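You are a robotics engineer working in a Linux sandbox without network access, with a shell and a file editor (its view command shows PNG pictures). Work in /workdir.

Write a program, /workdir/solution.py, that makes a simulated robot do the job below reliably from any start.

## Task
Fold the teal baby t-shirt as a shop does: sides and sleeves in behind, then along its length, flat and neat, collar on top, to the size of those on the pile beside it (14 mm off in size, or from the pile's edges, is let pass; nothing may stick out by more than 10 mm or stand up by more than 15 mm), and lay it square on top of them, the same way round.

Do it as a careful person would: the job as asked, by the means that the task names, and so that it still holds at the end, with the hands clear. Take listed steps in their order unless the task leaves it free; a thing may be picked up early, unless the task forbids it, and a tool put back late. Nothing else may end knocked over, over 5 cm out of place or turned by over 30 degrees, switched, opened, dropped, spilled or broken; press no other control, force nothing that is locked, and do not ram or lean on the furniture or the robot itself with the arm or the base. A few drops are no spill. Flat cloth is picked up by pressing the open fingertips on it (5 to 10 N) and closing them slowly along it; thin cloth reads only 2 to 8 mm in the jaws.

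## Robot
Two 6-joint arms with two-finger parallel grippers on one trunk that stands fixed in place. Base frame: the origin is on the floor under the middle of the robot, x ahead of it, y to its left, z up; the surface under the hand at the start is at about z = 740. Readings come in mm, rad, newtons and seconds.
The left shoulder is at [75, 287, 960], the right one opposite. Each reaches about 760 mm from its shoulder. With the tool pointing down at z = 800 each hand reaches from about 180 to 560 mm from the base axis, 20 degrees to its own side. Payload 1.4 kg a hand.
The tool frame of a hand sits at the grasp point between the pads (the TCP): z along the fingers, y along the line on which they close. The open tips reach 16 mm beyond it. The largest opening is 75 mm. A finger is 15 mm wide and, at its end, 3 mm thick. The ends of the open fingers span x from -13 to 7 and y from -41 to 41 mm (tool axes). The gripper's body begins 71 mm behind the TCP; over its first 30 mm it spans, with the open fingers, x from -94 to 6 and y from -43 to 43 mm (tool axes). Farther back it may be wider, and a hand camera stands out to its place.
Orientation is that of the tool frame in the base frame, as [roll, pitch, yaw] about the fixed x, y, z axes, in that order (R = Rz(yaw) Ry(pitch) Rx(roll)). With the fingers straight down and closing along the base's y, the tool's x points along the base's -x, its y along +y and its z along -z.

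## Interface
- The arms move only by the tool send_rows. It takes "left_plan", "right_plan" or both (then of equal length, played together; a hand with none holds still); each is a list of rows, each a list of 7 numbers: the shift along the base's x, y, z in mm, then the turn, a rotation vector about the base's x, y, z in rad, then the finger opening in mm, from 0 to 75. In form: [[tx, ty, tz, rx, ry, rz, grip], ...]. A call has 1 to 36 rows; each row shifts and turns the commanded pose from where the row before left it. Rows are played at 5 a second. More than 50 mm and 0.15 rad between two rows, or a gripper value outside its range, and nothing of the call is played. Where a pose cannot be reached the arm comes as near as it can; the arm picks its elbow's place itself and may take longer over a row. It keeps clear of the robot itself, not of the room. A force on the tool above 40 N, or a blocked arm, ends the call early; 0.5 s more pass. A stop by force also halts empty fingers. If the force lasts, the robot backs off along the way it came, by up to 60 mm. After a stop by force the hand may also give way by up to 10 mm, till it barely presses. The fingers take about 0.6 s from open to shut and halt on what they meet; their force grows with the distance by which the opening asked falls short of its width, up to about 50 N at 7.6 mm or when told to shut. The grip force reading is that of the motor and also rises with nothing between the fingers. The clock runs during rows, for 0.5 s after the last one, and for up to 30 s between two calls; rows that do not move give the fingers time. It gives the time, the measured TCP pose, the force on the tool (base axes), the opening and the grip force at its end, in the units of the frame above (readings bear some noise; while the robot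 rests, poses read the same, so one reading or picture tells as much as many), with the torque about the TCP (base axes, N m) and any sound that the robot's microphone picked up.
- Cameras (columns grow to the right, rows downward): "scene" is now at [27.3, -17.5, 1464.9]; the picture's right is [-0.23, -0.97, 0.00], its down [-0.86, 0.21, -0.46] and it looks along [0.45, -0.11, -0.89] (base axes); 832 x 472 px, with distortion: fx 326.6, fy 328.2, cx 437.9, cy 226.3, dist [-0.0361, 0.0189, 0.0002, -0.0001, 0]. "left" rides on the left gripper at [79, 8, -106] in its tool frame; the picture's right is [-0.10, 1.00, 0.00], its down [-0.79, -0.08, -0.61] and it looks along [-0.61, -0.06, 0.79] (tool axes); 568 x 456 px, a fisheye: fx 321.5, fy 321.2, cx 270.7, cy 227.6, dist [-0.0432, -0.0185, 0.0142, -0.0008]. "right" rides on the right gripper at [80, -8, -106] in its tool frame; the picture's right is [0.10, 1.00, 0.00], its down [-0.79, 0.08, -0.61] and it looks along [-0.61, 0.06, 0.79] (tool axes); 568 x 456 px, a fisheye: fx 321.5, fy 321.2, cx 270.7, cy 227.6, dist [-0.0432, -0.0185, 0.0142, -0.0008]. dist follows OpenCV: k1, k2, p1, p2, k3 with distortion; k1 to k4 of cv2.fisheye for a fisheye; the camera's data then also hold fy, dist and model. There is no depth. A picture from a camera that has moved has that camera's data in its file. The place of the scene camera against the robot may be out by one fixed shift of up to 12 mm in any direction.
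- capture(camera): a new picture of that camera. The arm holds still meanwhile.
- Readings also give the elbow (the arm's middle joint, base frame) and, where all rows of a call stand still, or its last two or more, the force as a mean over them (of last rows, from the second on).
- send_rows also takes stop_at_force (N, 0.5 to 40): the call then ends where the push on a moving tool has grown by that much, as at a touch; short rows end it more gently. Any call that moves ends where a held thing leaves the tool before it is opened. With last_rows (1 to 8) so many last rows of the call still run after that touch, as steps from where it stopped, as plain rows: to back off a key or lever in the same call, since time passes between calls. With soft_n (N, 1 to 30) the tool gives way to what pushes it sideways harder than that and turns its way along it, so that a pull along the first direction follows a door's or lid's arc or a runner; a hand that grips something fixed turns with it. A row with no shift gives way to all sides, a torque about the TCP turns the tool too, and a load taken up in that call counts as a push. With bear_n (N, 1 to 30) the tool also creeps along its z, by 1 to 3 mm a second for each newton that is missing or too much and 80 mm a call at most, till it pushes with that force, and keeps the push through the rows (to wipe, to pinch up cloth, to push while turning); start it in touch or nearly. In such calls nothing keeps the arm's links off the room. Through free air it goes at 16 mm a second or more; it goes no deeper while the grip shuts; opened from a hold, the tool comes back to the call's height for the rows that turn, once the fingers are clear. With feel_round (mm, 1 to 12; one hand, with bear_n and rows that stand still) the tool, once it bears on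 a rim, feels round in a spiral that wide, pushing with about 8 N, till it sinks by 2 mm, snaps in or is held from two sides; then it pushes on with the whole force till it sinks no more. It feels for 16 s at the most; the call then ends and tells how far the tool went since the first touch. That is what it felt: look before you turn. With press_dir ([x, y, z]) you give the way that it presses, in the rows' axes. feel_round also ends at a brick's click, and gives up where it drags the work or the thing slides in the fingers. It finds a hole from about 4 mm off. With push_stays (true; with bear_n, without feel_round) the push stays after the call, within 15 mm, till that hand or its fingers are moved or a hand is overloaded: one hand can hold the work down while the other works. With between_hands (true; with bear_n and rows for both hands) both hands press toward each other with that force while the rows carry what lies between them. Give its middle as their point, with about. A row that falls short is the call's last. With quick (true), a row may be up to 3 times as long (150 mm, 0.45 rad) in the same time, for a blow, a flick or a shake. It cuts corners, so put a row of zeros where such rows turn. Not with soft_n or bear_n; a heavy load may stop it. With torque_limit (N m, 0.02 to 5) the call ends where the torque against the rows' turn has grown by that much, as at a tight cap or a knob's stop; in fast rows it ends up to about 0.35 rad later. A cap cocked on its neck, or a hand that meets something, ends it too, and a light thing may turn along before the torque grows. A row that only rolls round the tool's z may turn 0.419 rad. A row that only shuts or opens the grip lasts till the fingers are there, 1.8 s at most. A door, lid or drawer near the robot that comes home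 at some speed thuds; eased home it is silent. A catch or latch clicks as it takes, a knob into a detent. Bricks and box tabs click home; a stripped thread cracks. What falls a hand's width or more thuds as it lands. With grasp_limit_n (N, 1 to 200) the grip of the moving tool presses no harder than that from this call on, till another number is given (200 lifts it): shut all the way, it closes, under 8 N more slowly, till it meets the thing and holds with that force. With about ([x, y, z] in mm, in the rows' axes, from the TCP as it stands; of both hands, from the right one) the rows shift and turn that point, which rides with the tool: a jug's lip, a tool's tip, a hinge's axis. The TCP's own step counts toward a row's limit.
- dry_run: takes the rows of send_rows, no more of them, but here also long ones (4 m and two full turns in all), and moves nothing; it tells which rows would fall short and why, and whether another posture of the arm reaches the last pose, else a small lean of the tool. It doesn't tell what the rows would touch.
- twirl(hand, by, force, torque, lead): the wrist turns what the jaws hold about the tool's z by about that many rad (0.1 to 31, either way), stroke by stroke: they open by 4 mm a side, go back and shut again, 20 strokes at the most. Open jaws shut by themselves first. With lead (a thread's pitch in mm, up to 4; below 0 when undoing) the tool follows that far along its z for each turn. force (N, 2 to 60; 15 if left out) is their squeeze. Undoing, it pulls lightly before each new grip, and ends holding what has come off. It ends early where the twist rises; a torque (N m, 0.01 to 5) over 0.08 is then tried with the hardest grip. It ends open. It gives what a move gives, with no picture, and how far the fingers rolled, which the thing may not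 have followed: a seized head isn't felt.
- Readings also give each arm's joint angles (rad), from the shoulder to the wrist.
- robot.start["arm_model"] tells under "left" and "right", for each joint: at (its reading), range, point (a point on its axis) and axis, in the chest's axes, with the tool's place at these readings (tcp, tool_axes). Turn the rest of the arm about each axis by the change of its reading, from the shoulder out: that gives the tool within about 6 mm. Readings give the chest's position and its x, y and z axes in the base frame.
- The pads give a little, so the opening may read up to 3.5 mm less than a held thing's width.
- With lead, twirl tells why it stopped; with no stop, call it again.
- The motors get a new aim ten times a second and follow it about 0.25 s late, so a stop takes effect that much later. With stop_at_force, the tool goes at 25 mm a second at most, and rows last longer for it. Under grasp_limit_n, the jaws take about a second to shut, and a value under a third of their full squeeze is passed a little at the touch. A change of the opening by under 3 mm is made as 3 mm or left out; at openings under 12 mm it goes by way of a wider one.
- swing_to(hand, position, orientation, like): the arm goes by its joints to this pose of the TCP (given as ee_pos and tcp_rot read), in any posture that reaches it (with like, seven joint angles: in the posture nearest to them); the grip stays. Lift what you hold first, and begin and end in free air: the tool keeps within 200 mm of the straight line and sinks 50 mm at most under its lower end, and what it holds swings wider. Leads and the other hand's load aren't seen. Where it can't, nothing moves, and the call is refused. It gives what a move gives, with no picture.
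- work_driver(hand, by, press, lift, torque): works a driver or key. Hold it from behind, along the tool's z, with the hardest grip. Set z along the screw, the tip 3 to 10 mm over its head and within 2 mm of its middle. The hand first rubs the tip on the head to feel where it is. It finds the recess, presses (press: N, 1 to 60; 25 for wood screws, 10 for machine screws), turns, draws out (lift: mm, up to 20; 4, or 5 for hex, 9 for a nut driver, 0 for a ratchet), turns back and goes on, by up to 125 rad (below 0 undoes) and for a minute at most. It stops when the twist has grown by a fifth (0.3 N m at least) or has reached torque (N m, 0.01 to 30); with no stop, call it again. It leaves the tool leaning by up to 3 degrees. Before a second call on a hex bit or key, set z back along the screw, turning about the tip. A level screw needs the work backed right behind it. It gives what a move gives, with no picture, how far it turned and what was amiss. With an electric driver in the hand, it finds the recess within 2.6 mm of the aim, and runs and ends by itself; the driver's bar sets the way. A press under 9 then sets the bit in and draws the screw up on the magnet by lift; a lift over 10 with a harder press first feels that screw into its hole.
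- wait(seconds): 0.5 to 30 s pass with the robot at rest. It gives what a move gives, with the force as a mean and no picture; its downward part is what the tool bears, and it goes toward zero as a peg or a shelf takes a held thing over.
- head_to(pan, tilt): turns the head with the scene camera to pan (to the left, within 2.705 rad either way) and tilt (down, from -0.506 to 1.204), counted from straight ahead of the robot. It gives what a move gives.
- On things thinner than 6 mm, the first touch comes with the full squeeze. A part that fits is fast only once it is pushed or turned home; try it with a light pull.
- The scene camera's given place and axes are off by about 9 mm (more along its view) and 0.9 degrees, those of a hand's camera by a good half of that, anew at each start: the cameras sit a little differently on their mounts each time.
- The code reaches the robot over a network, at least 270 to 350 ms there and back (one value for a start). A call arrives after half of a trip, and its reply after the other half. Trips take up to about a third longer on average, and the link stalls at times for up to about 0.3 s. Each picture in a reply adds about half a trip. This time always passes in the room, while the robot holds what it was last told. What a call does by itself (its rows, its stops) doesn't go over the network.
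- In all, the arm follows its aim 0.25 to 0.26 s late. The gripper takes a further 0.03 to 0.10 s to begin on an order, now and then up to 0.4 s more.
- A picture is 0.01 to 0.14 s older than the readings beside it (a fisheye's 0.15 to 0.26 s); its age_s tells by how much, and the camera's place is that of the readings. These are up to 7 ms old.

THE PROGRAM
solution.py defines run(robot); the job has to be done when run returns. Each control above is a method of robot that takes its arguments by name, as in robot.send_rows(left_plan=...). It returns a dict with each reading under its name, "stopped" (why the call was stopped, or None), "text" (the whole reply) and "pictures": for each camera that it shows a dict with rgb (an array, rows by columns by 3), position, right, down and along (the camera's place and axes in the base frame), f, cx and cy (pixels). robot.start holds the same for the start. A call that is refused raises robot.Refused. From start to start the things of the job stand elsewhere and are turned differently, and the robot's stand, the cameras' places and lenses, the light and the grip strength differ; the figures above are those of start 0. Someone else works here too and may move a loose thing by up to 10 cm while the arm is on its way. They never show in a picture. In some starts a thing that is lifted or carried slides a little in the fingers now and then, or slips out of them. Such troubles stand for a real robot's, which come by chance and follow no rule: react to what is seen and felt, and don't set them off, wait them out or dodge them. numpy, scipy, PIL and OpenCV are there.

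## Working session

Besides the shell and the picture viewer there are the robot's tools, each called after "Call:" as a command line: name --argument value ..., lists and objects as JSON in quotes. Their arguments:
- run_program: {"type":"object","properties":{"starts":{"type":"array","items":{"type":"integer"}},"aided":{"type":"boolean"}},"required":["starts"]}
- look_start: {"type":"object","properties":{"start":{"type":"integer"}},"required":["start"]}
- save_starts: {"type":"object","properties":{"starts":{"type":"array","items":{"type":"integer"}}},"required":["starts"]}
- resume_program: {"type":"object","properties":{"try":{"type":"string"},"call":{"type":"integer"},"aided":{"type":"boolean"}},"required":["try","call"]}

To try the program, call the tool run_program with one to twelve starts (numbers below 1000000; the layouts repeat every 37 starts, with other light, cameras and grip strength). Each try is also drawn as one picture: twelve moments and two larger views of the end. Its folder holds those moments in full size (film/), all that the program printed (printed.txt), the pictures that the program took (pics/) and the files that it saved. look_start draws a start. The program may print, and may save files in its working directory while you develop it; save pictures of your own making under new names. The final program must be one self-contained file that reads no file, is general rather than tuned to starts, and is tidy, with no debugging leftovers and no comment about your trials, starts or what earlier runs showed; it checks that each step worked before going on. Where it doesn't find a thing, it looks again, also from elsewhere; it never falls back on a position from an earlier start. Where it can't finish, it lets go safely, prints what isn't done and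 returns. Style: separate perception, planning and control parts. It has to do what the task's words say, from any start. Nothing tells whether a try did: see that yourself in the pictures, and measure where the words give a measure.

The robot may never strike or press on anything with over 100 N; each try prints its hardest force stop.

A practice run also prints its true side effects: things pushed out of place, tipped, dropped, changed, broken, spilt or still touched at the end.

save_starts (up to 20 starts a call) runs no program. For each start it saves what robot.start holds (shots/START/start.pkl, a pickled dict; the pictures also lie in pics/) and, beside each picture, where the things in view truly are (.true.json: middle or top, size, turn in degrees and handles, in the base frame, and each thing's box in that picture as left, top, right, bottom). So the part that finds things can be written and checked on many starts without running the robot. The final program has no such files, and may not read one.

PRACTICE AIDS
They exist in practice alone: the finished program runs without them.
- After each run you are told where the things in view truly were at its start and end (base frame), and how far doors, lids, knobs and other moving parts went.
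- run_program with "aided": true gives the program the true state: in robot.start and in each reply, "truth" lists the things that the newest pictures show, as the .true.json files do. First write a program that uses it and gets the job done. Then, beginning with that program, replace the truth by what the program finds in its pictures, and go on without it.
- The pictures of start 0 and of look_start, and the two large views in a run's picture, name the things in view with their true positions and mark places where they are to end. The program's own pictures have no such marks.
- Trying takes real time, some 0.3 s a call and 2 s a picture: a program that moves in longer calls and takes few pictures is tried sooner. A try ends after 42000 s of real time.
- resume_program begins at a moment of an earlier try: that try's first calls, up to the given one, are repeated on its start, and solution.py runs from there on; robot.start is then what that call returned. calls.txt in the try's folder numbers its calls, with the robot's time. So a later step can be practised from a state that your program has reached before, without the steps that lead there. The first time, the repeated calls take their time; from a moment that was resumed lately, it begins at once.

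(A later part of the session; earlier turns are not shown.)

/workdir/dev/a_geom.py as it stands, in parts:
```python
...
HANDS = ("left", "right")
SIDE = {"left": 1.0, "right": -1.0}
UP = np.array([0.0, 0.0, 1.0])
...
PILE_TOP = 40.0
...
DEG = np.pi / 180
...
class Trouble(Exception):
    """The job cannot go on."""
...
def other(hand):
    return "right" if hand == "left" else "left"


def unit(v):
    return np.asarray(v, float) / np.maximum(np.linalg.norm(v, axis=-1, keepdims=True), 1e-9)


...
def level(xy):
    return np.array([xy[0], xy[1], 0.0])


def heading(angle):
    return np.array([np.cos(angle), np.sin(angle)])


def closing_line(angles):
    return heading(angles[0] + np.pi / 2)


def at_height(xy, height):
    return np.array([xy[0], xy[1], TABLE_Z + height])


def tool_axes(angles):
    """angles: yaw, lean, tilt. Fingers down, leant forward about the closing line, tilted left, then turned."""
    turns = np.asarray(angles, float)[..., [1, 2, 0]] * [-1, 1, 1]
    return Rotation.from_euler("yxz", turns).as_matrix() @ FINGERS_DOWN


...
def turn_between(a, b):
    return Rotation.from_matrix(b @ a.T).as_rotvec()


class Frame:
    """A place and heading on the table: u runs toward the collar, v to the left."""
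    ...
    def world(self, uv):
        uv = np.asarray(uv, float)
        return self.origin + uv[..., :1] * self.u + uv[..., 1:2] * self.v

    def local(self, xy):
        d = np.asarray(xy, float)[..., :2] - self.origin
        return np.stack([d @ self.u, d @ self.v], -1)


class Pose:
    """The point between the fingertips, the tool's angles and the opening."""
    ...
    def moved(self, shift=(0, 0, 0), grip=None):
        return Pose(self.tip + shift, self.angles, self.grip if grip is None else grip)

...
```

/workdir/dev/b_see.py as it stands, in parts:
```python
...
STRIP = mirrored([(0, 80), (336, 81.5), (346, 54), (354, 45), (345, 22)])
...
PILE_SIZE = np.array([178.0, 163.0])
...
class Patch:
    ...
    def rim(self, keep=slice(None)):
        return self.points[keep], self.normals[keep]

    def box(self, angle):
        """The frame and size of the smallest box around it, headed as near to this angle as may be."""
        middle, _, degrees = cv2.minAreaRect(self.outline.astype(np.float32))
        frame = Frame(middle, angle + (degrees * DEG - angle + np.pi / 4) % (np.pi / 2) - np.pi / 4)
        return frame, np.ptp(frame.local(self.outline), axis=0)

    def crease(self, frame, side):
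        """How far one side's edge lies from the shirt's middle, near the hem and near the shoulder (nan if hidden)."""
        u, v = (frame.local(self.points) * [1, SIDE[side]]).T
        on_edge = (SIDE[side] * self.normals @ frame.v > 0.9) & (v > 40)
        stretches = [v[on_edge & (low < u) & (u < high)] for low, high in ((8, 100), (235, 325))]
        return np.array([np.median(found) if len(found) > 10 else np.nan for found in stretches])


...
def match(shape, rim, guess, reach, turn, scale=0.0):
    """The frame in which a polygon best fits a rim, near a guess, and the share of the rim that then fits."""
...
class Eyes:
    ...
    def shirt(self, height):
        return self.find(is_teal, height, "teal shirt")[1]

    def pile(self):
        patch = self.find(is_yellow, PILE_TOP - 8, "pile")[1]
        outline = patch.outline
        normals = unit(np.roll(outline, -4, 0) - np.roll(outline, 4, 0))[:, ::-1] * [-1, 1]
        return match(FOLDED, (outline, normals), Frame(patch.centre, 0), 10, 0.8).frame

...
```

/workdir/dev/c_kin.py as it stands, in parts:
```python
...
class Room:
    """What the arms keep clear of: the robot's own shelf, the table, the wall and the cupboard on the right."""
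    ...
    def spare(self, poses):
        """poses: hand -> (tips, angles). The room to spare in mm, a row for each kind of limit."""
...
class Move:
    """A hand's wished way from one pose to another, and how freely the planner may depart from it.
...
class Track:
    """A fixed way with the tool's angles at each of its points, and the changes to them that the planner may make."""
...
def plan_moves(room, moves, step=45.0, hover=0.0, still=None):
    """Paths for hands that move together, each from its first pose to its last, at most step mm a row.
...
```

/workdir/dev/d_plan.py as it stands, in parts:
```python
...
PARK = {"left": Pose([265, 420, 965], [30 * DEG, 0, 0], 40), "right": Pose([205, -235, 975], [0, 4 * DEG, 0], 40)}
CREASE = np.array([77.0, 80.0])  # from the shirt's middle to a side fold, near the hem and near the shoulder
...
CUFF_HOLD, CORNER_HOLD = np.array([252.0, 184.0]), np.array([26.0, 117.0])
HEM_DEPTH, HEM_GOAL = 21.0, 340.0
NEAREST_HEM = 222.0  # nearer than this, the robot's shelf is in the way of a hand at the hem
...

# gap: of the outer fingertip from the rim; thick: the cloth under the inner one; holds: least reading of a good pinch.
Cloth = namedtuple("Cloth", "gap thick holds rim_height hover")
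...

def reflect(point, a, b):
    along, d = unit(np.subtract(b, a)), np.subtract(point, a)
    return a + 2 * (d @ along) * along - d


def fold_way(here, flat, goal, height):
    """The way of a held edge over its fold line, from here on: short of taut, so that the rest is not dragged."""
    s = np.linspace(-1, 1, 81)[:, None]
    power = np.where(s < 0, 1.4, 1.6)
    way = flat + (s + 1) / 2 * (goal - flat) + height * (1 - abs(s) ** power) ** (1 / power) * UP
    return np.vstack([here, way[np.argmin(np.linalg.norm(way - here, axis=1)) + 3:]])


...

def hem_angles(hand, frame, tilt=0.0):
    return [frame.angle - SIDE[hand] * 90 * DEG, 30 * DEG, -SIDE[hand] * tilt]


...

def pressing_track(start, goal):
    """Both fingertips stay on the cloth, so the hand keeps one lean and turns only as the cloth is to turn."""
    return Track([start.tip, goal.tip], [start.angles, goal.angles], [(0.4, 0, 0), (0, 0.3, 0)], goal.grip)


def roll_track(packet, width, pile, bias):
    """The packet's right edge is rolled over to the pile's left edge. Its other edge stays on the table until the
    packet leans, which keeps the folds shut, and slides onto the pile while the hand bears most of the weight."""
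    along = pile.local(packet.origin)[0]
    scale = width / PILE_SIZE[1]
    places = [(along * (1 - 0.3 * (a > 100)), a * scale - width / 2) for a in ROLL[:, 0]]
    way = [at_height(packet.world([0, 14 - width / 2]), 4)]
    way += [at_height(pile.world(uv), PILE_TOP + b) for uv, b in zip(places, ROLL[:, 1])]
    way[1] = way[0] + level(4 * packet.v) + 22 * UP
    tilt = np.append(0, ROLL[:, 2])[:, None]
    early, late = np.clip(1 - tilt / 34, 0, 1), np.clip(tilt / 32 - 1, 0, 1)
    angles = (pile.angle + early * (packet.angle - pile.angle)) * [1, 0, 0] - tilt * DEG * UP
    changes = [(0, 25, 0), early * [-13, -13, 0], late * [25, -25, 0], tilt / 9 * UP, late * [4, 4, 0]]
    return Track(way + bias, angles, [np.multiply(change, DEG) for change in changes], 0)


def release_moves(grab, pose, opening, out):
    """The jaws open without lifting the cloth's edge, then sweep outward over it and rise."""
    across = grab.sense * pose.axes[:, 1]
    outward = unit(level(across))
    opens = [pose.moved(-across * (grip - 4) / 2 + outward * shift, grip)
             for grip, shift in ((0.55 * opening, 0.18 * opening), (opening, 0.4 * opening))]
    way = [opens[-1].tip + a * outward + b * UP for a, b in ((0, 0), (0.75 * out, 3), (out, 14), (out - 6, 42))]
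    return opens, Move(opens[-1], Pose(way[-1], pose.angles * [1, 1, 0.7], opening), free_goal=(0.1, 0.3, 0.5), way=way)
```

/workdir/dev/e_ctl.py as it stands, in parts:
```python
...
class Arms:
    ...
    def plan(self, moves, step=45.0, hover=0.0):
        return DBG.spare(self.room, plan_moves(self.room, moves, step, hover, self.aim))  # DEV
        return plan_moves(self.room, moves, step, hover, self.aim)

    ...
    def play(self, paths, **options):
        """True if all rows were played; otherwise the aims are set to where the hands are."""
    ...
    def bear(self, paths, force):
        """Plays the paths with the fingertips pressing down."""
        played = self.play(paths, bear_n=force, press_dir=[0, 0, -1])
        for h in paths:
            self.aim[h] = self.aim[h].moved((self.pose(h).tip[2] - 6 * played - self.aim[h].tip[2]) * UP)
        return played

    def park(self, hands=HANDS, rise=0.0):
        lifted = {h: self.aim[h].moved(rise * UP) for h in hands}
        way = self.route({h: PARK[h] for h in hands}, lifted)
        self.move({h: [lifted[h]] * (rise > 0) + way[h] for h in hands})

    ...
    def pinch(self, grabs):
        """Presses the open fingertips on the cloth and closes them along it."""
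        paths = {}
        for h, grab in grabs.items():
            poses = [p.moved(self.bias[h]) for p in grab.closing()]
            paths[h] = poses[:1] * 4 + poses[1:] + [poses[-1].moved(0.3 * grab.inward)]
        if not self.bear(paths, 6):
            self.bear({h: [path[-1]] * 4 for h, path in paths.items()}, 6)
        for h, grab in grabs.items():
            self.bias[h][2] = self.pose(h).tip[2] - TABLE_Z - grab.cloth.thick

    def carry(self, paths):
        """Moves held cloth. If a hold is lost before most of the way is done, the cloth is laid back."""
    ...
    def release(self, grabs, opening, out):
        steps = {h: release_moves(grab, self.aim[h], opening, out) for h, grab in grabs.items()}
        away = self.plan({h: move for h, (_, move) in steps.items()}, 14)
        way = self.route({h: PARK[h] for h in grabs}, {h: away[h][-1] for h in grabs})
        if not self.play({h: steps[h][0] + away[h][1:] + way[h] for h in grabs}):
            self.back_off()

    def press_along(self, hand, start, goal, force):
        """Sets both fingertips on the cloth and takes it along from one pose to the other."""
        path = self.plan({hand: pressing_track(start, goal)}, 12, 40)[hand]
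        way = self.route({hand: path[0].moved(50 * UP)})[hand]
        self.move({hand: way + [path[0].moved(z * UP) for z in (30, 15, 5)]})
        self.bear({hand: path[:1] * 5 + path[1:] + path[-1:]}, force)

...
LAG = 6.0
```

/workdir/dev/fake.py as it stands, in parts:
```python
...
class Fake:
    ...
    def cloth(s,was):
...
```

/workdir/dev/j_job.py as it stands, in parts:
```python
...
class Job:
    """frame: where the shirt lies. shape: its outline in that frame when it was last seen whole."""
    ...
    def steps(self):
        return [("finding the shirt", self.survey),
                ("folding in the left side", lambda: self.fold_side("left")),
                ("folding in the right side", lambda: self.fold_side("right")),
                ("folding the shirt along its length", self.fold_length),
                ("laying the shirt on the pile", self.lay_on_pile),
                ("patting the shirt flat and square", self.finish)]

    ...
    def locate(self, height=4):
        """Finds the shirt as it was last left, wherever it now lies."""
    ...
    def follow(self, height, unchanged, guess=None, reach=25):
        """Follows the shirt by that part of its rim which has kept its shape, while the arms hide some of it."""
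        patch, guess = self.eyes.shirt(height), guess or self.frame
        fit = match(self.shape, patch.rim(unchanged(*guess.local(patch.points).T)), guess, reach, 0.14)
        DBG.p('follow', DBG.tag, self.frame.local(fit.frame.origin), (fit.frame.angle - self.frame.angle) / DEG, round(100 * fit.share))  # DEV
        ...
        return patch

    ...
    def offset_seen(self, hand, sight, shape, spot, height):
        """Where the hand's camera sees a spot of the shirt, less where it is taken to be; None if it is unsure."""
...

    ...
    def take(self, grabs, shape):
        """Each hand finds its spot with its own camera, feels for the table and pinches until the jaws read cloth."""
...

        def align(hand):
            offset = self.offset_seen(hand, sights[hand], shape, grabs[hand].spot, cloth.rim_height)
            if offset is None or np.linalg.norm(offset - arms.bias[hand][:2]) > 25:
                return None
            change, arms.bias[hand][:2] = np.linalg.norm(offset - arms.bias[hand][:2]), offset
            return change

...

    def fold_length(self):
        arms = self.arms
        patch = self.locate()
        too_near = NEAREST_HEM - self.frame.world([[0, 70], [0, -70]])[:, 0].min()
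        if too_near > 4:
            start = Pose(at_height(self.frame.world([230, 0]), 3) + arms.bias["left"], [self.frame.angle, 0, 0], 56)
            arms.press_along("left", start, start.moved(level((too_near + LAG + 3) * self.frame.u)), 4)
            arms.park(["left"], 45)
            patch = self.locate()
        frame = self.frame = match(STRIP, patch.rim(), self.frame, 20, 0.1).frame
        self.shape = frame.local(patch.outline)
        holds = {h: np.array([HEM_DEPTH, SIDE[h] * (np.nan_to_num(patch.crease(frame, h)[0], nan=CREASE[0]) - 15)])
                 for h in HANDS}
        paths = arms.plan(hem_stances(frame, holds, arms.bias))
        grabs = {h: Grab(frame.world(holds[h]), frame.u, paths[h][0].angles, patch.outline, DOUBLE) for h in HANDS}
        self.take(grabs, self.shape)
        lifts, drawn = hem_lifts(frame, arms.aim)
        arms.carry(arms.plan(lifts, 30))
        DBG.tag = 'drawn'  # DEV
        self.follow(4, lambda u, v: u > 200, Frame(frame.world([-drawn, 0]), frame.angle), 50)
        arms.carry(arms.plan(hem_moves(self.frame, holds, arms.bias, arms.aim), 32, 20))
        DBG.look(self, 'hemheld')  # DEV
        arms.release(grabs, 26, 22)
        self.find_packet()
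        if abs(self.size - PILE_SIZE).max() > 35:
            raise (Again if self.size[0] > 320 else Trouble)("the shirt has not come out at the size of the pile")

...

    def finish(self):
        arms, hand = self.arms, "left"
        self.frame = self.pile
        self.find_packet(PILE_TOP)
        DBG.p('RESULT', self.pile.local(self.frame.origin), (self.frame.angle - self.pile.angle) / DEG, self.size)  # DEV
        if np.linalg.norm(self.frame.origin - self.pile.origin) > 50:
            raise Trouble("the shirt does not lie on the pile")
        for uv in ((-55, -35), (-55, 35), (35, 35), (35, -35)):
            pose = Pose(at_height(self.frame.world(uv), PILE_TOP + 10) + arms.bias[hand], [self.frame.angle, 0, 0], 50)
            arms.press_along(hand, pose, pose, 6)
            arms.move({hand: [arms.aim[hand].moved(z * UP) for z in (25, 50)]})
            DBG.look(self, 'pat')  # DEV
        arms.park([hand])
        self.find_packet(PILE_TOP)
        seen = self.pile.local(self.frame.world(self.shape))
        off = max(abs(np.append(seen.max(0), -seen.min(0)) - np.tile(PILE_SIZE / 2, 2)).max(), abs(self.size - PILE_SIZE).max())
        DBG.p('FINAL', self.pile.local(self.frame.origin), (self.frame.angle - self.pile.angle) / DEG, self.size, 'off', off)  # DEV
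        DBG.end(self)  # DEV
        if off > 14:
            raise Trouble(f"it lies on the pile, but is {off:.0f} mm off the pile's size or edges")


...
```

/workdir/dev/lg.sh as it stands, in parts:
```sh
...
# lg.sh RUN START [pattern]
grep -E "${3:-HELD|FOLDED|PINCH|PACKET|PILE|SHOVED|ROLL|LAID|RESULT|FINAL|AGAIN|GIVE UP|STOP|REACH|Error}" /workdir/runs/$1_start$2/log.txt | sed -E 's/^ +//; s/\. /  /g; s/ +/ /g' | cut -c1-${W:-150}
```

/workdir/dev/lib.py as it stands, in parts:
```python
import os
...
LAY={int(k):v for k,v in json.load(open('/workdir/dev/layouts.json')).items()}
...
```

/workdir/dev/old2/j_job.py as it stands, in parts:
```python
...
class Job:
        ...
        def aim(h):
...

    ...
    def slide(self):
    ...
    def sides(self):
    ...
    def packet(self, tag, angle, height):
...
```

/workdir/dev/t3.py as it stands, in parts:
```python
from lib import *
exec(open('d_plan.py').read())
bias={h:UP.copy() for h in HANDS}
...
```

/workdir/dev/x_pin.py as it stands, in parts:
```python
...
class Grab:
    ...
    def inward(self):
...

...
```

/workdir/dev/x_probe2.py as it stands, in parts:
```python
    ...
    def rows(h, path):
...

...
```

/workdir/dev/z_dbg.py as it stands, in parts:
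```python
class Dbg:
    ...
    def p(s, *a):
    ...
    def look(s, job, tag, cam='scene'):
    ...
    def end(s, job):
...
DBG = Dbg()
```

```bash
cd /workdir/dev; cat x_probe2.py | head -52; grep -n -E "FOLDED right|^shift|locate \[" ../runs/020_start0/log.txt; grep -B3 -A3 "FOLDED right" ../runs/020_start0/log.txt | cut -c1-120; sed -n 40,52p ../runs/020_start0/calls.txt | cut -c1-100; grep -B8 "CARRY STOPPED" ../runs/020_start11/log.txt | cut -c1-200 | tail -4;  grep -m3 -B1 "REACH" ../runs/020_start9/log.txt | cut -c1-200 | head -1
```

```text
def run(robot):
    import pickle
    arms = Arms(robot); arms.room = Room(900, -600)
    rng = np.random.default_rng(int(abs(robot.start['left_ee_pos'][0]) * 10))
    U = rng.uniform
    arms.play(arms.route(PARK))
    log = []

    def rows(h, path):
        last = arms.aim[h]; out = []
        for p in path:
            out.append([*(p.tcp - last.tcp), *turn_between(last.axes, p.axes), p.grip]); last = p
        return np.array(out).tolist()

    def ok(h, path):
        slack, balls = posture(h, np.array([p.tip for p in path]), np.array([p.axes for p in path]))
        c = arms.room.clearance(h, balls)
        return np.minimum(slack, np.minimum(c[2], c[3])) > 3

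    n = 0
    while n < 170:
        kind = n % 6
        if kind < 4:
            a = Pose([U(380, 620), U(-80, 300), U(745, 860)], np.array([U(-45, 35), U(-15, 45), U(-20, 20)]) * DEG, 20)
            ang = np.array([U(-60, 60), U(-20, 40), U(-10, 35)]) * DEG
            target = a.tip + [-U(120, 280), U(-20, 120), 0]; target[2] = U(745, 830)
            d = np.append(heading(U(20, 130) * DEG), U(-.3, .3))
            pair = [[a] * 34, [Pose(target - d * (200 - 8 * k), ang, 20) for k in range(34)]]
            if kind % 2:
                pair = [[Pose(p.tip * [1, -1, 1], p.angles * [-1, 1, -1], 20) for p in q] for q in pair[::-1]]
        else:
            c = np.array([U(230, 520), U(-110, 110), 780]); d = np.append(heading((U(70, 110) if kind == 4 else U(10, 170)) * DEG), U(-.1, .1))
            pair = []
            for h in HANDS:
                ang = np.array([-SIDE[h] * U(60, 115), U(5, 40), U(-20, 20)] if kind == 4 else [U(-100, 100) - SIDE[h] * 20, U(-20, 35), U(-35, 35)]) * DEG
                pair.append([Pose(c + SIDE[h] * d * (160 - 4.5 * k), ang, 20) for k in range(34)])
        paths = dict(zip(HANDS, pair))
        good = ok('left', pair[0]) & ok('right', pair[1])
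        A = [posture(h, np.array([p.tip for p in paths[h]]), np.array([p.axes for p in paths[h]]))[1] for h in HANDS]
        gap = (np.linalg.norm(A[0][:, :, None] - A[1][:, None], axis=3) - RADII[:, None] - RADII).min((1, 2))
        use = np.flatnonzero(np.cumprod(good))
        if len(use) < 8 or gap[0] < 55 or gap[use].min() > 25:
            continue
        paths = {h: [p[0].moved([0, 0, 20])] + p[:len(use)] for h, p in paths.items()}
        try:
            r = robot.dry_run(**{h + '_plan': rows(h, paths[h]) for h in paths})
        except robot.Refused as e:
            n += 1; continue
        log.append(({h: [(p.tip, p.angles) for p in paths[h]] for h in paths}, r['text'])); n += 1
    pickle.dump(log, open('probe.pkl', 'wb')); print(len(log), round(time.time() - DBG.t0))
6:shift [-12.6   6.1   2.8] room [ 729.4 -304.9]
8:   TRUE locate [[453, -36, 742], 749, [613, -39, 742]] pile [490, 307, -7]
9:locate [-13.4   5.8] -1.3 93
32:   TRUE locate [[446, -53, 744], 760, [606, -31, 742]] pile [490, 307, -7]
33:locate [ 0.1 -0. ] -0.5 100
56:FOLDED right [82.8 84.3] max 87.0
57:   TRUE locate [[442, -36, 746], 763, [600, -42, 742]] pile [490, 307, -7]
58:locate [-0. -0.] -2.5 100
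 t77.0 w1337 n21 |r tip [ 204 -235 976] err [-0.6 -0.4 0.7] r[-0 -0 -0] F [3 3 2] op 40.3 |l tip [266 419 964] err [ 0.9
   TRUE folded [[442, -36, 746], 763, [600, -42, 742]] pile [490, 307, -7]
follow folded [-0.6  1.1] 0.0 98
FOLDED right [82.8 84.3] max 87.0
   TRUE locate [[442, -36, 746], 763, [600, -42, 742]] pile [490, 307, -7]
locate [-0. -0.] -2.5 100
 t83.6 w1360 n22 |l tip [263 33 770] err [ 0.6 2 -0.3] r[ 0 -0 1] F [1 0 2] op 32.8 |r tip [260 -98 765] err [ 1.4 -1.7 
40 83.9 s capture
41 84.4 s capture
42 86.2 s send_rows
43 89.3 s send_rows
44 91.3 s send_rows
45 93.0 s send_rows
46 96.1 s send_rows
47 98.1 s send_rows
48 98.5 s capture
49 102.4 s send_rows
50 102.8 s capture
51 109.7 s send_rows
52 110.0 s capture
   SPARE -15 AA 0/21 pinched
 t73.9 w1359 n22 |r tip [ 390 -190 794] err [ -14.8 -135.3  39.2] r[ 7 21 -1] F [-7 -2 1] op 1.5 |l tip [ 187 -148 748] err [ 0.7 -54.3 -14.3] r[-16  4 43] F [ 3 -4 -2] op 2.7 
   REACH ["left hand out of reach, approached as far as the arm can: row 7 (row 7: the arm would meet the robot's body; short by 6.0 mm and 0.087 rad)"]
CARRY STOPPED 7 21
 t16.6 w50 n14 |l tip [381 252 830] err [-23.1 46.9 65.8] r[2 2 3] F [-5 1 -0] op 25.8 |r tip [174  8 861] err [ -8.4 -113.9  97 ] r[ 1 -10 -7] F [-2 -5 0] op 30.0 
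```

```bash
cd /workdir/dev; for s in 1 11 31 8 9 16 12 5 23 0 35 25; do echo "$s: $(grep -h SPARE ../runs/020_start$s/log.txt | sed 's/ *SPARE//' | tr '\n' ';') || $(grep -h -E '^follow (pinched|held|folded)' ../runs/020_start$s/log.txt | sed -E 's/follow //; s/ +/ /g; s/(pinched|held|folded)//' | tr '\n' ';')"; done; sed -n 32,37p ../runs/020_start0/calls.txt; python3 - <<'E'
from lib import *
print([(k,round(v['hem'][0]),round(v['hem'][1]),round(v['pivot'][0]+337-v['hem'][0]-354),round(v['hem'][1]-v['pivot'][1]-75)) for k,v in sorted(LAY.items(),key=lambda kv:kv[1]['hem'][0])])
E
```

```text
1:  -2 HH 0/14 pinched; ||  [-6.3 11.2] -0.2 100; [-0.4 -0.7] 0.3 100; [-0.2 -0.3] 0.1 100; [-6.7 -3.6] -1.0 100; [-2.7 2.3] -1.6 98; [-2.6 3.5] -0.4 95;
11:  -15 AA 0/21 pinched; -17 AA 1/21 pinched; ||  [-5.6 6.5] -0.0 100; [-3.8 -5.9] 1.6 100; [-0.2 -0.4] 0.1 100; [-12.2 -19.4] -2.3 100;
31:  -19 lReach 0/8 laid; -3 lReach 0/13 laid; ||  [-6.7 6. ] 0.5 100; [-6.4 -7.9] 2.3 100; [-0.4 -0.6] 0.1 100; [-3.5 -0.5] -2.3 100; [4.4 3.8] -1.8 95; [-7.3 0.1] 0.6 85;
8:  -2 lReach 0/6 laid; ||  [-6.3 5.7] 0.5 100; [-0.3 -0. ] 0.2 100; [0. 0.1] -0.0 100; [ -6.8 -15.6] 1.3 100; [ 1. -5.6] 0.5 98; [-2.3 0.8] -0.3 90;
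9:  || 
16:  -15 lReach 0/7 laid; -9 lReach 0/15 laid; ||  [-3.3 5.9] 0.5 100; [-0.3 0.1] 0.4 100; [-0.6 -0.5] 0.0 100; [ -2. -11.5] 1.7 100; [-0.3 2.9] -0.9 100; [-1.4 1.1] 0.1 98;
12:  0 HH 13/16 locate; ||  [-4.3 8.4] 0.2 100; [-1.1 -1.2] 0.5 100; [-0.3 -0.3] 0.0 100; [ -2.5 -15.3] 1.4 100; [-1.3 3.5] -0.8 100; [-0.8 0.2] -0.0 96;
5:  -30 lReach 0/11 laid; -33 lReach 0/12 laid; ||  [-0.9 19.3] -2.0 100; [-1.8 -3.7] 0.9 100; [-2.9 -7.9] 1.9 100; [-4.9 -6. ] 0.4 100; [-14.5 4. ] -1.2 100; [12.1 12.1] -0.2 100;
23:  ||  [-4.5 12.4] -0.1 100; [-1.3 -3.6] 1.4 100; [-0.6 -0.3] -0.4 100; [-3. -7.8] -0.3 100; [-0.2 1.2] -0.4 100; [-0.7 0.6] -0.1 100;
0:  -10 lReach 0/6 laid; -6 lReach 0/16 laid; ||  [-5. 5.8] 0.1 100; [-1.3 -1.9] 0.6 100; [-0.3 -0.4] 0.1 100; [-3.6 -2.3] -0.9 100; [-0.5 3.9] -1.0 100; [-0.6 1.1] 0.0 98;
35:  ||  [-6. 6.5] 0.3 100; [-3.6 -5.8] 1.9 100; [-0.4 -0.3] -0.2 100; [-6.1 -0.9] -1.3 100; [-5.1 6.3] -1.8 100; [1.2 1.1] -0.1 100;
25:  -7 HH 0/7 shut; -1 lReach 12/13 packet; ||  [-5.2 14.5] -1.0 100; [-1.7 -2.6] 0.6 100; [-1.2 -0.3] 0.2 100; [-4.7 -3.2] -0.2 100; [1.1 0.1] -0.2 100; [-1. 6.2] -1.0 92;
32 65.6 s capture
33 69.8 s send_rows
34 70.1 s capture
35 72.0 s send_rows
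36 77.0 s send_rows
37 77.3 s capture
[(35, 178, -40, 96, 258), (2, 180, -58, 94, 242), (9, 180, -12, 94, 237), (27, 180, -70, 94, 229), (11, 182, -14, 92, 236), (1, 194, 34, 130, 234), (22, 198, -82, 76, 218), (32, 207, -6, 117, 244), (31, 214, -70, 110, 230), (4, 214, -29, 110, 220), (28, 221, 2, 53, 252), (8, 228, 50, 96, 250), (3, 234, 14, 90, 262), (29, 234, -4, 90, 246), (10, 236, 56, 88, 254), (17, 238, 15, 86, 264), (6, 242, 43, 82, 242), (18, 242, 24, 82, 222), (19, 253, 46, 71, 244), (21, 254, -67, 70, 232), (7, 255, 42, 69, 242), (26, 262, 36, 62, 234), (0, 270, -34, 104, 266), (36, 272, 48, 52, 248), (34, 273, -78, 51, 221), (15, 274, -50, 100, 250), (33, 275, -102, 99, 247), (14, 279, -80, 95, 219), (13, 280, 8, 44, 257), (16, 283, 74, 91, 222), (12, 284, 32, 40, 232), (24, 306, 116, 118, 265), (20, 314, 28, 110, 226), (25, 328, -8, 46, 242), (30, 340, 52, 84, 251), (5, 351, 112, 73, 261), (23, 351, 62, 73, 262)]
```

```bash
cd /workdir/dev; cat > t4.py <<'E'
from lib import *
room=Room(900,-600)
for y in (-100,-50,0,50,110):
    o=[]
    for tilt in (0,-8):
      for z in (0,45,130):
        for x in range(640,400,-5):
            a=room.spare({h:(np.array([[x,y+SIDE[h]*64,741.+z]]),np.array([[-SIDE[h]*90,30,SIDE[h]*-tilt]])*DEG) for h in HANDS})[:,0]
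            if a.min()>5: break
        o.append(x)
    n=[]
    for tilt in (0,15,30,45):
        for x in range(150,450,5):
            a=room.spare({h:(np.array([[x,y+SIDE[h]*64,765.]]),np.array([[-SIDE[h]*90,30,SIDE[h]*tilt]])*DEG) for h in HANDS})[:,0]
            if a.min()>5: break
        n.append(x)
    print(y,'far',o,'near',n)
print(tool_axes(np.array([-90,30,20])*DEG)[:,2], tool_axes(np.array([0,0,-60])*DEG)[:,2])
E
python3 t4.py
```

```text
-100 far [520, 515, 490, 555, 550, 525] near [220, 250, 310, 360]
-50 far [545, 540, 515, 580, 575, 550] near [220, 250, 280, 325]
0 far [560, 555, 535, 595, 590, 570] near [220, 250, 280, 310]
50 far [545, 540, 515, 580, 575, 550] near [220, 250, 280, 325]
110 far [515, 510, 485, 550, 545, 520] near [220, 250, 315, 365]
[ 0.3 -0.5 -0.8] [ 0.  -0.9 -0.5]
```

```bash
cd /workdir/dev; mkdir -p old3; cp a_geom.py b_see.py c_kin.py d_plan.py e_ctl.py z_dbg.py j_job.py fake.py old3/
python3 - <<'E'
s=open('d_plan.py').read()
a=s.index("HEM_DEPTH, HEM_GOAL");b=s.index("# gap: of the outer")
s=s[:a]+'''SHOULDER_HOLD, LENGTH_FOLD = 316.0, 170.0  # from the hem
EDGE_HOLD = np.array([12.0, 28.0])  # on the folded shirt: from its middle toward the collar, and in from its side

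'''+s[b:]
a=s.index("# gap: of the outer");b=s.index("def reflect")
s=s[:a]+'''# gap: of the outer fingertip from the rim; thick: the cloth under the lower one; holds: least reading of a good pinch.
Cloth = namedtuple("Cloth", "gap thick holds rim_height hover force")
SINGLE, DOUBLE = Cloth(9, 1.5, 1.0, 3, 23, 6), Cloth(14, 3, 2.2, 3, 26, 6)
PACKET = Cloth(11, 0, 4.2, 4, 24, 2)


class Grab:
    """A pinch of an edge: the inner fingertip presses on the spot, the outer one sweeps in from beyond the rim."""

    def __init__(self, spot, inward, angles, outline, cloth):
        self.spot, self.cloth = np.array(spot, float), cloth
        self.sense = np.sign(closing_line(angles) @ inward)
        self.yaw, self.lean, self.tilt = angles[0], angles[1], self.sense * angles[2]
        self.inward = level(self.sense * closing_line(angles))
        self.opening = 20.0
        while self.opening < min(48 / np.cos(self.tilt), 70) and any(
                cv2.pointPolygonTest(outline.astype(np.float32), self.spot + beside * heading(self.yaw) - (
                    self.opening + 1.5) * np.cos(self.tilt) * self.inward[:2], True) > -cloth.gap for beside in (-6, 0, 6)):
            self.opening += 1

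    def closing(self):
        return [Pose(at_height(self.spot, self.cloth.thick + grip / 2 * abs(np.sin(self.tilt)))
                     - self.inward * (grip / 2 + 1.5 + 0.1 * (self.opening - grip)) * np.cos(self.tilt),
                     [self.yaw, self.lean, self.sense * self.tilt], grip)
                for grip in np.linspace(self.opening, 0, int(self.opening / 5.2) + 1)]

    def bite_deeper(self):
        self.spot += 3 * self.inward[:2]
        self.opening = min(self.opening + 4, 75)
        self.tilt -= 3 * DEG * (self.cloth is not PACKET)


'''+s[b:]
s=s.replace("def fold_way(here, flat, goal, height):","def fold_way(here, flat, goal, height, fullness=1.6):").replace("np.where(s < 0, 1.4, 1.6)","np.where(s < 0, 1.4, fullness)")
a=s.index("def hem_angles");b=s.index("def pressing_track")
s=s[:a]+'''def shoulder_angles(hand, frame, tilt=0.0):
    return [frame.angle - SIDE[hand] * 90 * DEG, 30 * DEG, SIDE[hand] * tilt]


def shoulder_stances(frame, holds, bias):
    """How the hands stand to pinch the shoulders."""
    poses = {h: Pose(at_height(frame.world(uv + [20, 0]), 0) + bias[h], shoulder_angles(h, frame), 0)
             for h, uv in holds.items()}
    return {h: Move(p, p.moved(45 * UP), (0.12, 0.15, 0), (0.12, 0.15, 0.15)) for h, p in poses.items()}


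def shoulder_lifts(frame, held):
    """The shoulders go up, which draws the hem away from the robot's shelf. Also gives how far it is drawn."""
    back = np.clip(frame.origin[0] - 215, 0, 40)
    moves = {}
    for hand, pose in held.items():
        top = pose.tip + level(-back * frame.u + 2 * SIDE[hand] * frame.v) + 124 * UP
        moves[hand] = Move(pose, Pose(top, shoulder_angles(hand, frame, 8 * DEG), 0), free_goal=(0.15, 0.2, 0.3),
                           way=[pose.tip, pose.tip + 25 * UP, top])
    return moves, 55 - back


def shoulder_moves(frame, holds, bias, held):
    """The shoulders go over to the hem, low enough for the sleeves to hang straight, and a little farther apart."""
    moves = {}
    for hand, (u, v) in holds.items():
        flat = at_height(frame.world([u, v]), 0) + bias[hand]
        goal = at_height(frame.world([2 * LENGTH_FOLD - u, v + 4 * SIDE[hand]]), 22) + bias[hand]
        moves[hand] = Move(held[hand], Pose(goal, shoulder_angles(hand, frame, 30 * DEG), 0), free_goal=(0.15, 0.2, 0.4),
                           way=fold_way(held[hand].tip, flat, goal, 0.9 * (u - LENGTH_FOLD), 1.4))
    return moves


'''+s[b:]
a=s.index("def roll_track");b=s.index("def release_moves")
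s=s[:a]+'''def carrying_tracks(packet, holds, pile, bias):
    """Both hands take the folded shirt by its sides and carry it onto the pile; it hangs as a shallow trough."""
    tracks = {}
    shares = np.array([0, 0, 0.15, 0.5, 0.85, 1, 1])
    heights = [2, 35, 85, 95, 90, PILE_TOP + 35, PILE_TOP + 8]
    closer = np.array([0, 3, 5, 5, 5, 3, 0])
    tilts = np.array([45, 50, 55, 55, 55, 58, 62]) * DEG
    for hand, uv in holds.items():
        k = SIDE[hand]
        frames = [Frame(packet.origin + share * (pile.origin - packet.origin),
                        packet.angle + share * (pile.angle - packet.angle)) for share in shares]
        way = [at_height(frame.world(uv - [0, k * c]), z) for frame, c, z in zip(frames, closer, heights)]
        angles = [(frame.angle, 0, -k * tilt) for frame, tilt in zip(frames, tilts)]
        changes = np.array([[(22, 0, 0)] * 7, shares[:, None] * (9, 0, 0), shares[:, None] * (0, 0, 7), [(0, 0, 3)] * 7])
        tracks[hand] = Track(way + bias[hand], angles, changes * DEG, 0)
    return tracks


'''+s[b:]
open('d_plan.py','w').write(s)

s=open('e_ctl.py').read()
s=s.replace('''        if not self.bear(paths, 6):
            self.bear({h: [path[-1]] * 4 for h, path in paths.items()}, 6)
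''','''        if not self.bear(paths, grab.cloth.force):
            self.bear({h: [path[-1]] * 4 for h, path in paths.items()}, grab.cloth.force)
''')
open('e_ctl.py','w').write(s)
E
cat > t4.py <<'E'
from lib import *
exec(open('d_plan.py').read())
bias={h:UP.copy() for h in HANDS}
names=[h[0]+n for h in HANDS for n in ('Reach','Furn','Table','Body','Fold')]+['AA','AA','HH']
def show(room,paths,a0,a1):
    a=room.spare({h:(np.array([q.tip for q in paths[h]]),np.array([q.angles for q in paths[h]])) for h in HANDS})
    return ' '.join('%s%d@%d'%(names[i],a[i].min(),a[i].argmin()) for i in range(len(a)) if a[i].min()<0)+' '+str([((paths[h][n].angles-[b,0,0])/DEG)[[0,2]].round().astype(int).tolist() for h in HANDS for n,b in ((0,a0),(-1,a1))]).replace(' ','')
for k,v in LAY.items():
    room=Room(v['pivot'][0]+337,v['pivot'][1]+75);P=Frame(v['pile'],v['pang'])
    K=Frame([np.clip(P.origin[0],340,420),P.origin[1]-290],P.angle*float(sys.argv[1]))
    holds={h:np.array([12,SIDE[h]*54.]) for h in HANDS}
    print(k,round(P.angle/DEG),show(room,plan_moves(room,carrying_tracks(K,holds,P,bias),32,30),K.angle,P.angle))
E
python3 t4.py 0.6
```

```text
0 -7  [[18,-41],[24,-57],[-13,42],[-15,60]]
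1 -26  [[36,-41],[42,-55],[0,41],[0,58]]
2 22  [[0,-41],[0,-58],[-17,42],[-20,60]]
3 -4  [[13,-41],[15,-58],[0,41],[0,58]]
4 16  [[0,-41],[0,-58],[-7,41],[-8,59]]
5 12 lReach-4@14 lTable-3@0 rReach-91@15 rTable-12@15 [[4,-48],[32,-31],[-27,48],[-62,82]]
6 32  [[0,-41],[0,-58],[-66,42],[-76,73]]
7 -2  [[19,-41],[26,-54],[-26,42],[-30,66]]
8 3  [[13,-41],[15,-53],[-12,42],[-22,64]]
9 28  [[0,-41],[0,-58],[-41,42],[-48,65]]
10 15  [[4,-41],[5,-58],[-22,42],[-25,65]]
11 -14  [[17,-41],[20,-55],[0,41],[0,58]]
12 22  [[0,-41],[0,-58],[-25,42],[-30,61]]
13 2  [[9,-41],[13,-55],[-10,42],[-12,62]]
14 11  [[2,-41],[3,-58],[-26,42],[-30,67]]
15 7  [[3,-41],[4,-58],[-22,42],[-26,61]]
16 -19 rReach-47@14 rTable-8@14 [[65,-43],[61,-48],[-25,44],[-25,79]]
17 24  [[0,-41],[0,-58],[-27,42],[-31,61]]
18 -7  [[24,-41],[29,-55],[-12,42],[-14,60]]
19 0  [[21,-41],[23,-56],[-11,42],[-13,64]]
20 12  [[3,-41],[4,-58],[-26,42],[-30,67]]
21 6  [[0,-41],[0,-58],[-1,41],[-1,59]]
22 -20  [[14,-41],[19,-54],[0,41],[0,58]]
23 -10  [[30,-41],[35,-57],[-24,42],[-28,68]]
24 6 rReach-57@14 rTable-12@14 [[38,-44],[63,-34],[-6,42],[-54,82]]
25 20  [[0,-41],[0,-58],[-26,42],[-30,61]]
26 14  [[8,-41],[10,-57],[-37,42],[-43,67]]
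27 4  [[0,-41],[0,-58],[0,41],[0,58]]
28 -2  [[7,-41],[9,-56],[0,41],[0,58]]
29 -6  [[15,-41],[21,-54],[-13,42],[-15,60]]
30 -5 lTable-4@0 rReach-50@15 rTable-10@15 [[52,-49],[46,-70],[-71,46],[-45,81]]
31 -4  [[10,-41],[13,-55],[-4,41],[-5,59]]
32 22  [[0,-41],[0,-58],[-24,42],[-28,61]]
33 6  [[0,-41],[0,-58],[0,41],[0,58]]
34 15  [[0,-41],[0,-58],[-13,42],[-15,59]]
35 -24  [[9,-41],[11,-54],[9,41],[11,58]]
36 4  [[12,-41],[14,-52],[-30,42],[-35,65]]
```

```bash
cd /workdir/dev; python3 - <<'E'
s=open('j_job.py').read()
a=s.index("    def fold_length(self):");b=s.index("    def finish(self):")
s=s[:a]+'''    def slide(self, spot, shift, turn=0.0):
        """Two fingertips press on the cloth at this spot and take it along."""
        arms, hand = self.arms, "left"
        start = Pose(at_height(spot, 4) + arms.bias[hand], [self.frame.angle, 0, 0], 72)
        if abs(turn) > 1:
            start = Pose(start.tip, [-0.5 - turn / 2, 0, 0], start.grip)
        goal = Pose(start.tip + level(shift + LAG * unit(shift)), start.angles + [turn, 0, 0], start.grip)
        arms.press_along(hand, start, goal, 4)
        arms.park([hand], 45)
        self.frame = Frame(Frame(spot + shift, turn).world(self.frame.origin - spot), self.frame.angle + turn)

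    def fold_length(self):
        arms = self.arms
        patch = self.locate()
        x, y = self.frame.world([SHOULDER_HOLD, 0])
        too_far = x - 542 + 0.4 * abs(y)
        if too_far > 10:
            self.slide(self.frame.world([75, 0]), -np.array([too_far, np.clip(y, -0.25 * too_far, 0.25 * too_far)]))
            patch = self.locate()
        frame = self.frame = match(STRIP, patch.rim(), self.frame, 20, 0.1).frame
        self.shape = frame.local(patch.outline)
        holds = {h: np.array([SHOULDER_HOLD, SIDE[h] * (np.nan_to_num(patch.crease(frame, h)[1], nan=CREASE[1]) - 17)])
                 for h in HANDS}
        paths = arms.plan(shoulder_stances(frame, holds, arms.bias))
        grabs = {h: Grab(frame.world(holds[h]), -frame.u, paths[h][0].angles, patch.outline, DOUBLE) for h in HANDS}
        self.take(grabs, self.shape)
        lifts, drawn = shoulder_lifts(frame, arms.aim)
        arms.carry(arms.plan(lifts, 30))
        DBG.tag = 'drawn'  # DEV
        self.follow(4, lambda u, v: u < 130, Frame(frame.world([drawn, 0]), frame.angle), 50)
        arms.carry(arms.plan(shoulder_moves(self.frame, holds, arms.bias, arms.aim), 32, 20))
        DBG.look(self, 'laidover')  # DEV
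        arms.release(grabs, 26, 22)
        self.frame = Frame(self.frame.origin, self.frame.angle - np.pi)
        self.find_packet()
        if abs(self.size - PILE_SIZE).max() > 35:
            raise (Again if self.size[0] > 320 else Trouble)("the shirt has not come out at the size of the pile")

    # Stacking

    def find_packet(self, support=0.0):
        DBG.tag = 'packet'  # DEV
        patch = self.eyes.shirt(support + 12)
        self.frame, self.size = patch.box(self.frame.angle)
        self.shape = self.frame.local(patch.outline)
        DBG.p('PACKET', self.frame.origin, self.frame.angle / DEG, self.size)  # DEV
        return patch

    def turn_round(self):
        """Turns the folded shirt the way the pile lies, at a place where both hands can get at its sides."""
        DBG.tag = 'pile'  # DEV
        pile = self.pile = self.eyes.pile()
        goal = Frame([np.clip(pile.origin[0], 340, 420), pile.origin[1] - 290], 0.6 * pile.angle)
        for _ in range(3):
            self.find_packet()
            turn = (goal.angle - self.frame.angle + np.pi) % (2 * np.pi) - np.pi
            if abs(turn) < 12 * DEG and np.linalg.norm(goal.origin - self.frame.origin) < 35:
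                return
            self.slide(self.frame.origin, goal.origin - self.frame.origin, turn)
            self.frame = goal
        raise Trouble("the folded shirt does not turn under the fingers")

    def lay_on_pile(self):
        arms = self.arms
        patch = self.find_packet()
        packet, pile = self.frame, self.pile
        holds = {h: np.array([EDGE_HOLD[0], SIDE[h] * (self.size[1] / 2 - EDGE_HOLD[1])]) for h in HANDS}
        bias = {h: arms.bias[h].copy() for h in HANDS}
        paths = arms.plan(carrying_tracks(packet, holds, pile, bias), 36, 30)
        grabs = {h: Grab(packet.world(holds[h]), -SIDE[h] * packet.v, paths[h][0].angles, patch.outline, PACKET)
                 for h in HANDS}
        self.take(grabs, self.shape)
        DBG.look(self, 'scooped')  # DEV
        paths = {h: [arms.aim[h]] + [p.moved(arms.bias[h] - bias[h]) for p in path[1:]] for h, path in paths.items()}
        half = len(paths['left']) // 2  # DEV
        arms.carry({h: p[:half] for h, p in paths.items()}); DBG.look(self, 'air'); DBG.look(self, 'air', 'left'); paths = {h: p[half - 1:] for h, p in paths.items()}  # DEV
        arms.carry(paths)
        self.straighten({h: path[-3:] for h, path in paths.items()})
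        for grab in grabs.values():
            grab.sense *= -1
        arms.release(grabs, 24, 30)

    def straighten(self, descents):
        """Looks at the shirt while it is still held, and if need be raises it and lays it down anew."""
        for _ in range(2):
            DBG.tag = 'laid'  # DEV
            frame, size = self.eyes.shirt(PILE_TOP + 12).box(self.pile.angle)
            shift, turn = self.pile.origin - frame.origin, self.pile.angle - frame.angle
            DBG.p('LAID', self.pile.local(frame.origin), -turn / DEG, size)  # DEV
            if np.linalg.norm(shift) < 5:
                return
            lifts = {h: path[-2::-1] for h, path in descents.items()}
            descents = {h: [p.moved(level(shift)) for p in path] for h, path in descents.items()}
            if not self.arms.play({h: lifts[h] + path + path[-1:] for h, path in descents.items()}):
                return

'''+s[b:]
s=s.replace('''                ("laying the shirt on the pile"''','''                ("turning the shirt the right way round", self.turn_round),
                ("laying the shirt on the pile"''')
s=s.replace('''        def align(hand):
            offset''','''        def align(hand):
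            if cloth is PACKET:  # DEV
                self.offset_seen(hand, sights[hand], shape, grabs[hand].spot, cloth.rim_height); return 0  # DEV
            offset''')
open('j_job.py','w').write(s)
E
cat > x_res.py <<'E'


def probe(job):
    import pickle
    arms, robot = job.arms, job.arms.robot
    rng = np.random.default_rng(1); U = rng.uniform; log = []
    while len(log) < 70:
        n = len(log); h = HANDS[n % 2]; k = SIDE[h]
        if n < 52:
            y, z = U(-150, 150), U(745, 960); ang = np.array([U(-60, 60), U(-25, 25), U(-20, 20)]) * DEG
            path = [Pose([340 - 7 * j, y, z], ang, 30) for j in range(34)]
        else:
            h = 'right'; x, z = U(260, 480), U(790, 850); ang = np.array([U(-45, 15), 0, U(45, 66)]) * DEG
            path = [Pose([x, 0 + 12 * j, z], ang, 10) for j in range(34)]
        o = other(h)
        sp = arms.room.spare({h: (np.array([p.tip for p in path]), np.array([p.angles for p in path])), o: (np.tile(arms.aim[o].tip, (34, 1)), np.tile(arms.aim[o].angles, (34, 1)))}).min(0)
        use = np.flatnonzero(np.cumprod(sp > -3))
        if len(use) < 10: continue
        path = [Pose([340, -k * -100, 940], path[0].angles * .5, 30), path[0].moved(30 * UP)] + path[:len(use)]
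        last = arms.aim[h]; rows = []
        for p in path:
            rows.append([*(p.tcp - last.tcp), *turn_between(last.axes, p.axes), p.grip]); last = p
        try:
            log.append((h, [(p.tip, p.angles) for p in path], robot.dry_run(**{h + '_plan': np.array(rows).tolist()})['text']))
        except robot.Refused as e:
            log.append((h, [], str(e)))
    pickle.dump(log, open('probe.pkl', 'wb'))


def run(robot):
    job = Job(robot); job.arms.aim = {h: PARK[h].moved() for h in HANDS}
    job.eyes.shift = np.array([-12.6, 6.1, 2.8]); job.arms.room = Room(729, -305); job.shape = STRIP; job.frame = Frame((265, -33), -.04)
    try:
        if 'Fake' not in str(type(robot)): probe(job)
        job.fold_length(); job.turn_round(); job.lay_on_pile()
        job.frame = job.pile; job.find_packet(PILE_TOP); DBG.end(job)
        job.arms.park()
        arms = job.arms
        p = Pose(at_height(job.frame.origin, PILE_TOP + 6) + arms.bias['left'], [job.frame.angle, 0, 0], 72)
        arms.press_along('left', p, p.moved([-16, 0, 0]), 2); arms.park(['left'], 45)
        job.find_packet(PILE_TOP)
    except Exception as e:
        import traceback
        DBG.p(traceback.format_exc()); print('failed', repr(e))
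E
./mk.sh a_geom.py b_see.py c_kin.py d_plan.py e_ctl.py z_dbg.py j_job.py; grep -n "folds==" fake.py
```

```text
built
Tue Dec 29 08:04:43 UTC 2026
33:        if s.folds==2 and len(s.hold)==2:
39:        if s.folds==3 and 'left' in s.hold:
```

```bash
cd /workdir; ls; ls dev; wc -l dev/[a-j]_*.py dev/z_dbg.py dev/x_res.py; cat dev/mk.sh
```

```text
__pycache__
dev
pics
runs
shots
solution.py
start0
a_geom.py
all.sh
b_see.py
c_kin.py
cam.py
d_plan.py
e_ctl.py
fake.py
fit3.py
fit4.py
fitcol.py
fitcol2.py
fres.py
j_job.py
kin.py
layouts.json
lg.sh
lib.py
m.png
mk.sh
old2
old3
old_c_kin12.py
old_d_plan12.py
old_exp11.py
old_exp12.py
old_exp8.py
old_exp9.py
show.py
six.py
summ.py
t.py
t2.py
t3.py
t4.py
t5.py
x_exp.py
x_pin.py
x_probe.py
x_probe2.py
x_res.py
z_dbg.py
z_lay.py
  110 dev/a_geom.py
  267 dev/b_see.py
  178 dev/c_kin.py
  148 dev/d_plan.py
  139 dev/e_ctl.py
  296 dev/j_job.py
   51 dev/z_dbg.py
   44 dev/x_res.py
 1233 total
#!/bin/bash
cd /workdir/dev; cat "$@" > ../solution.py; python3 -m py_compile ../solution.py && echo built; date
```

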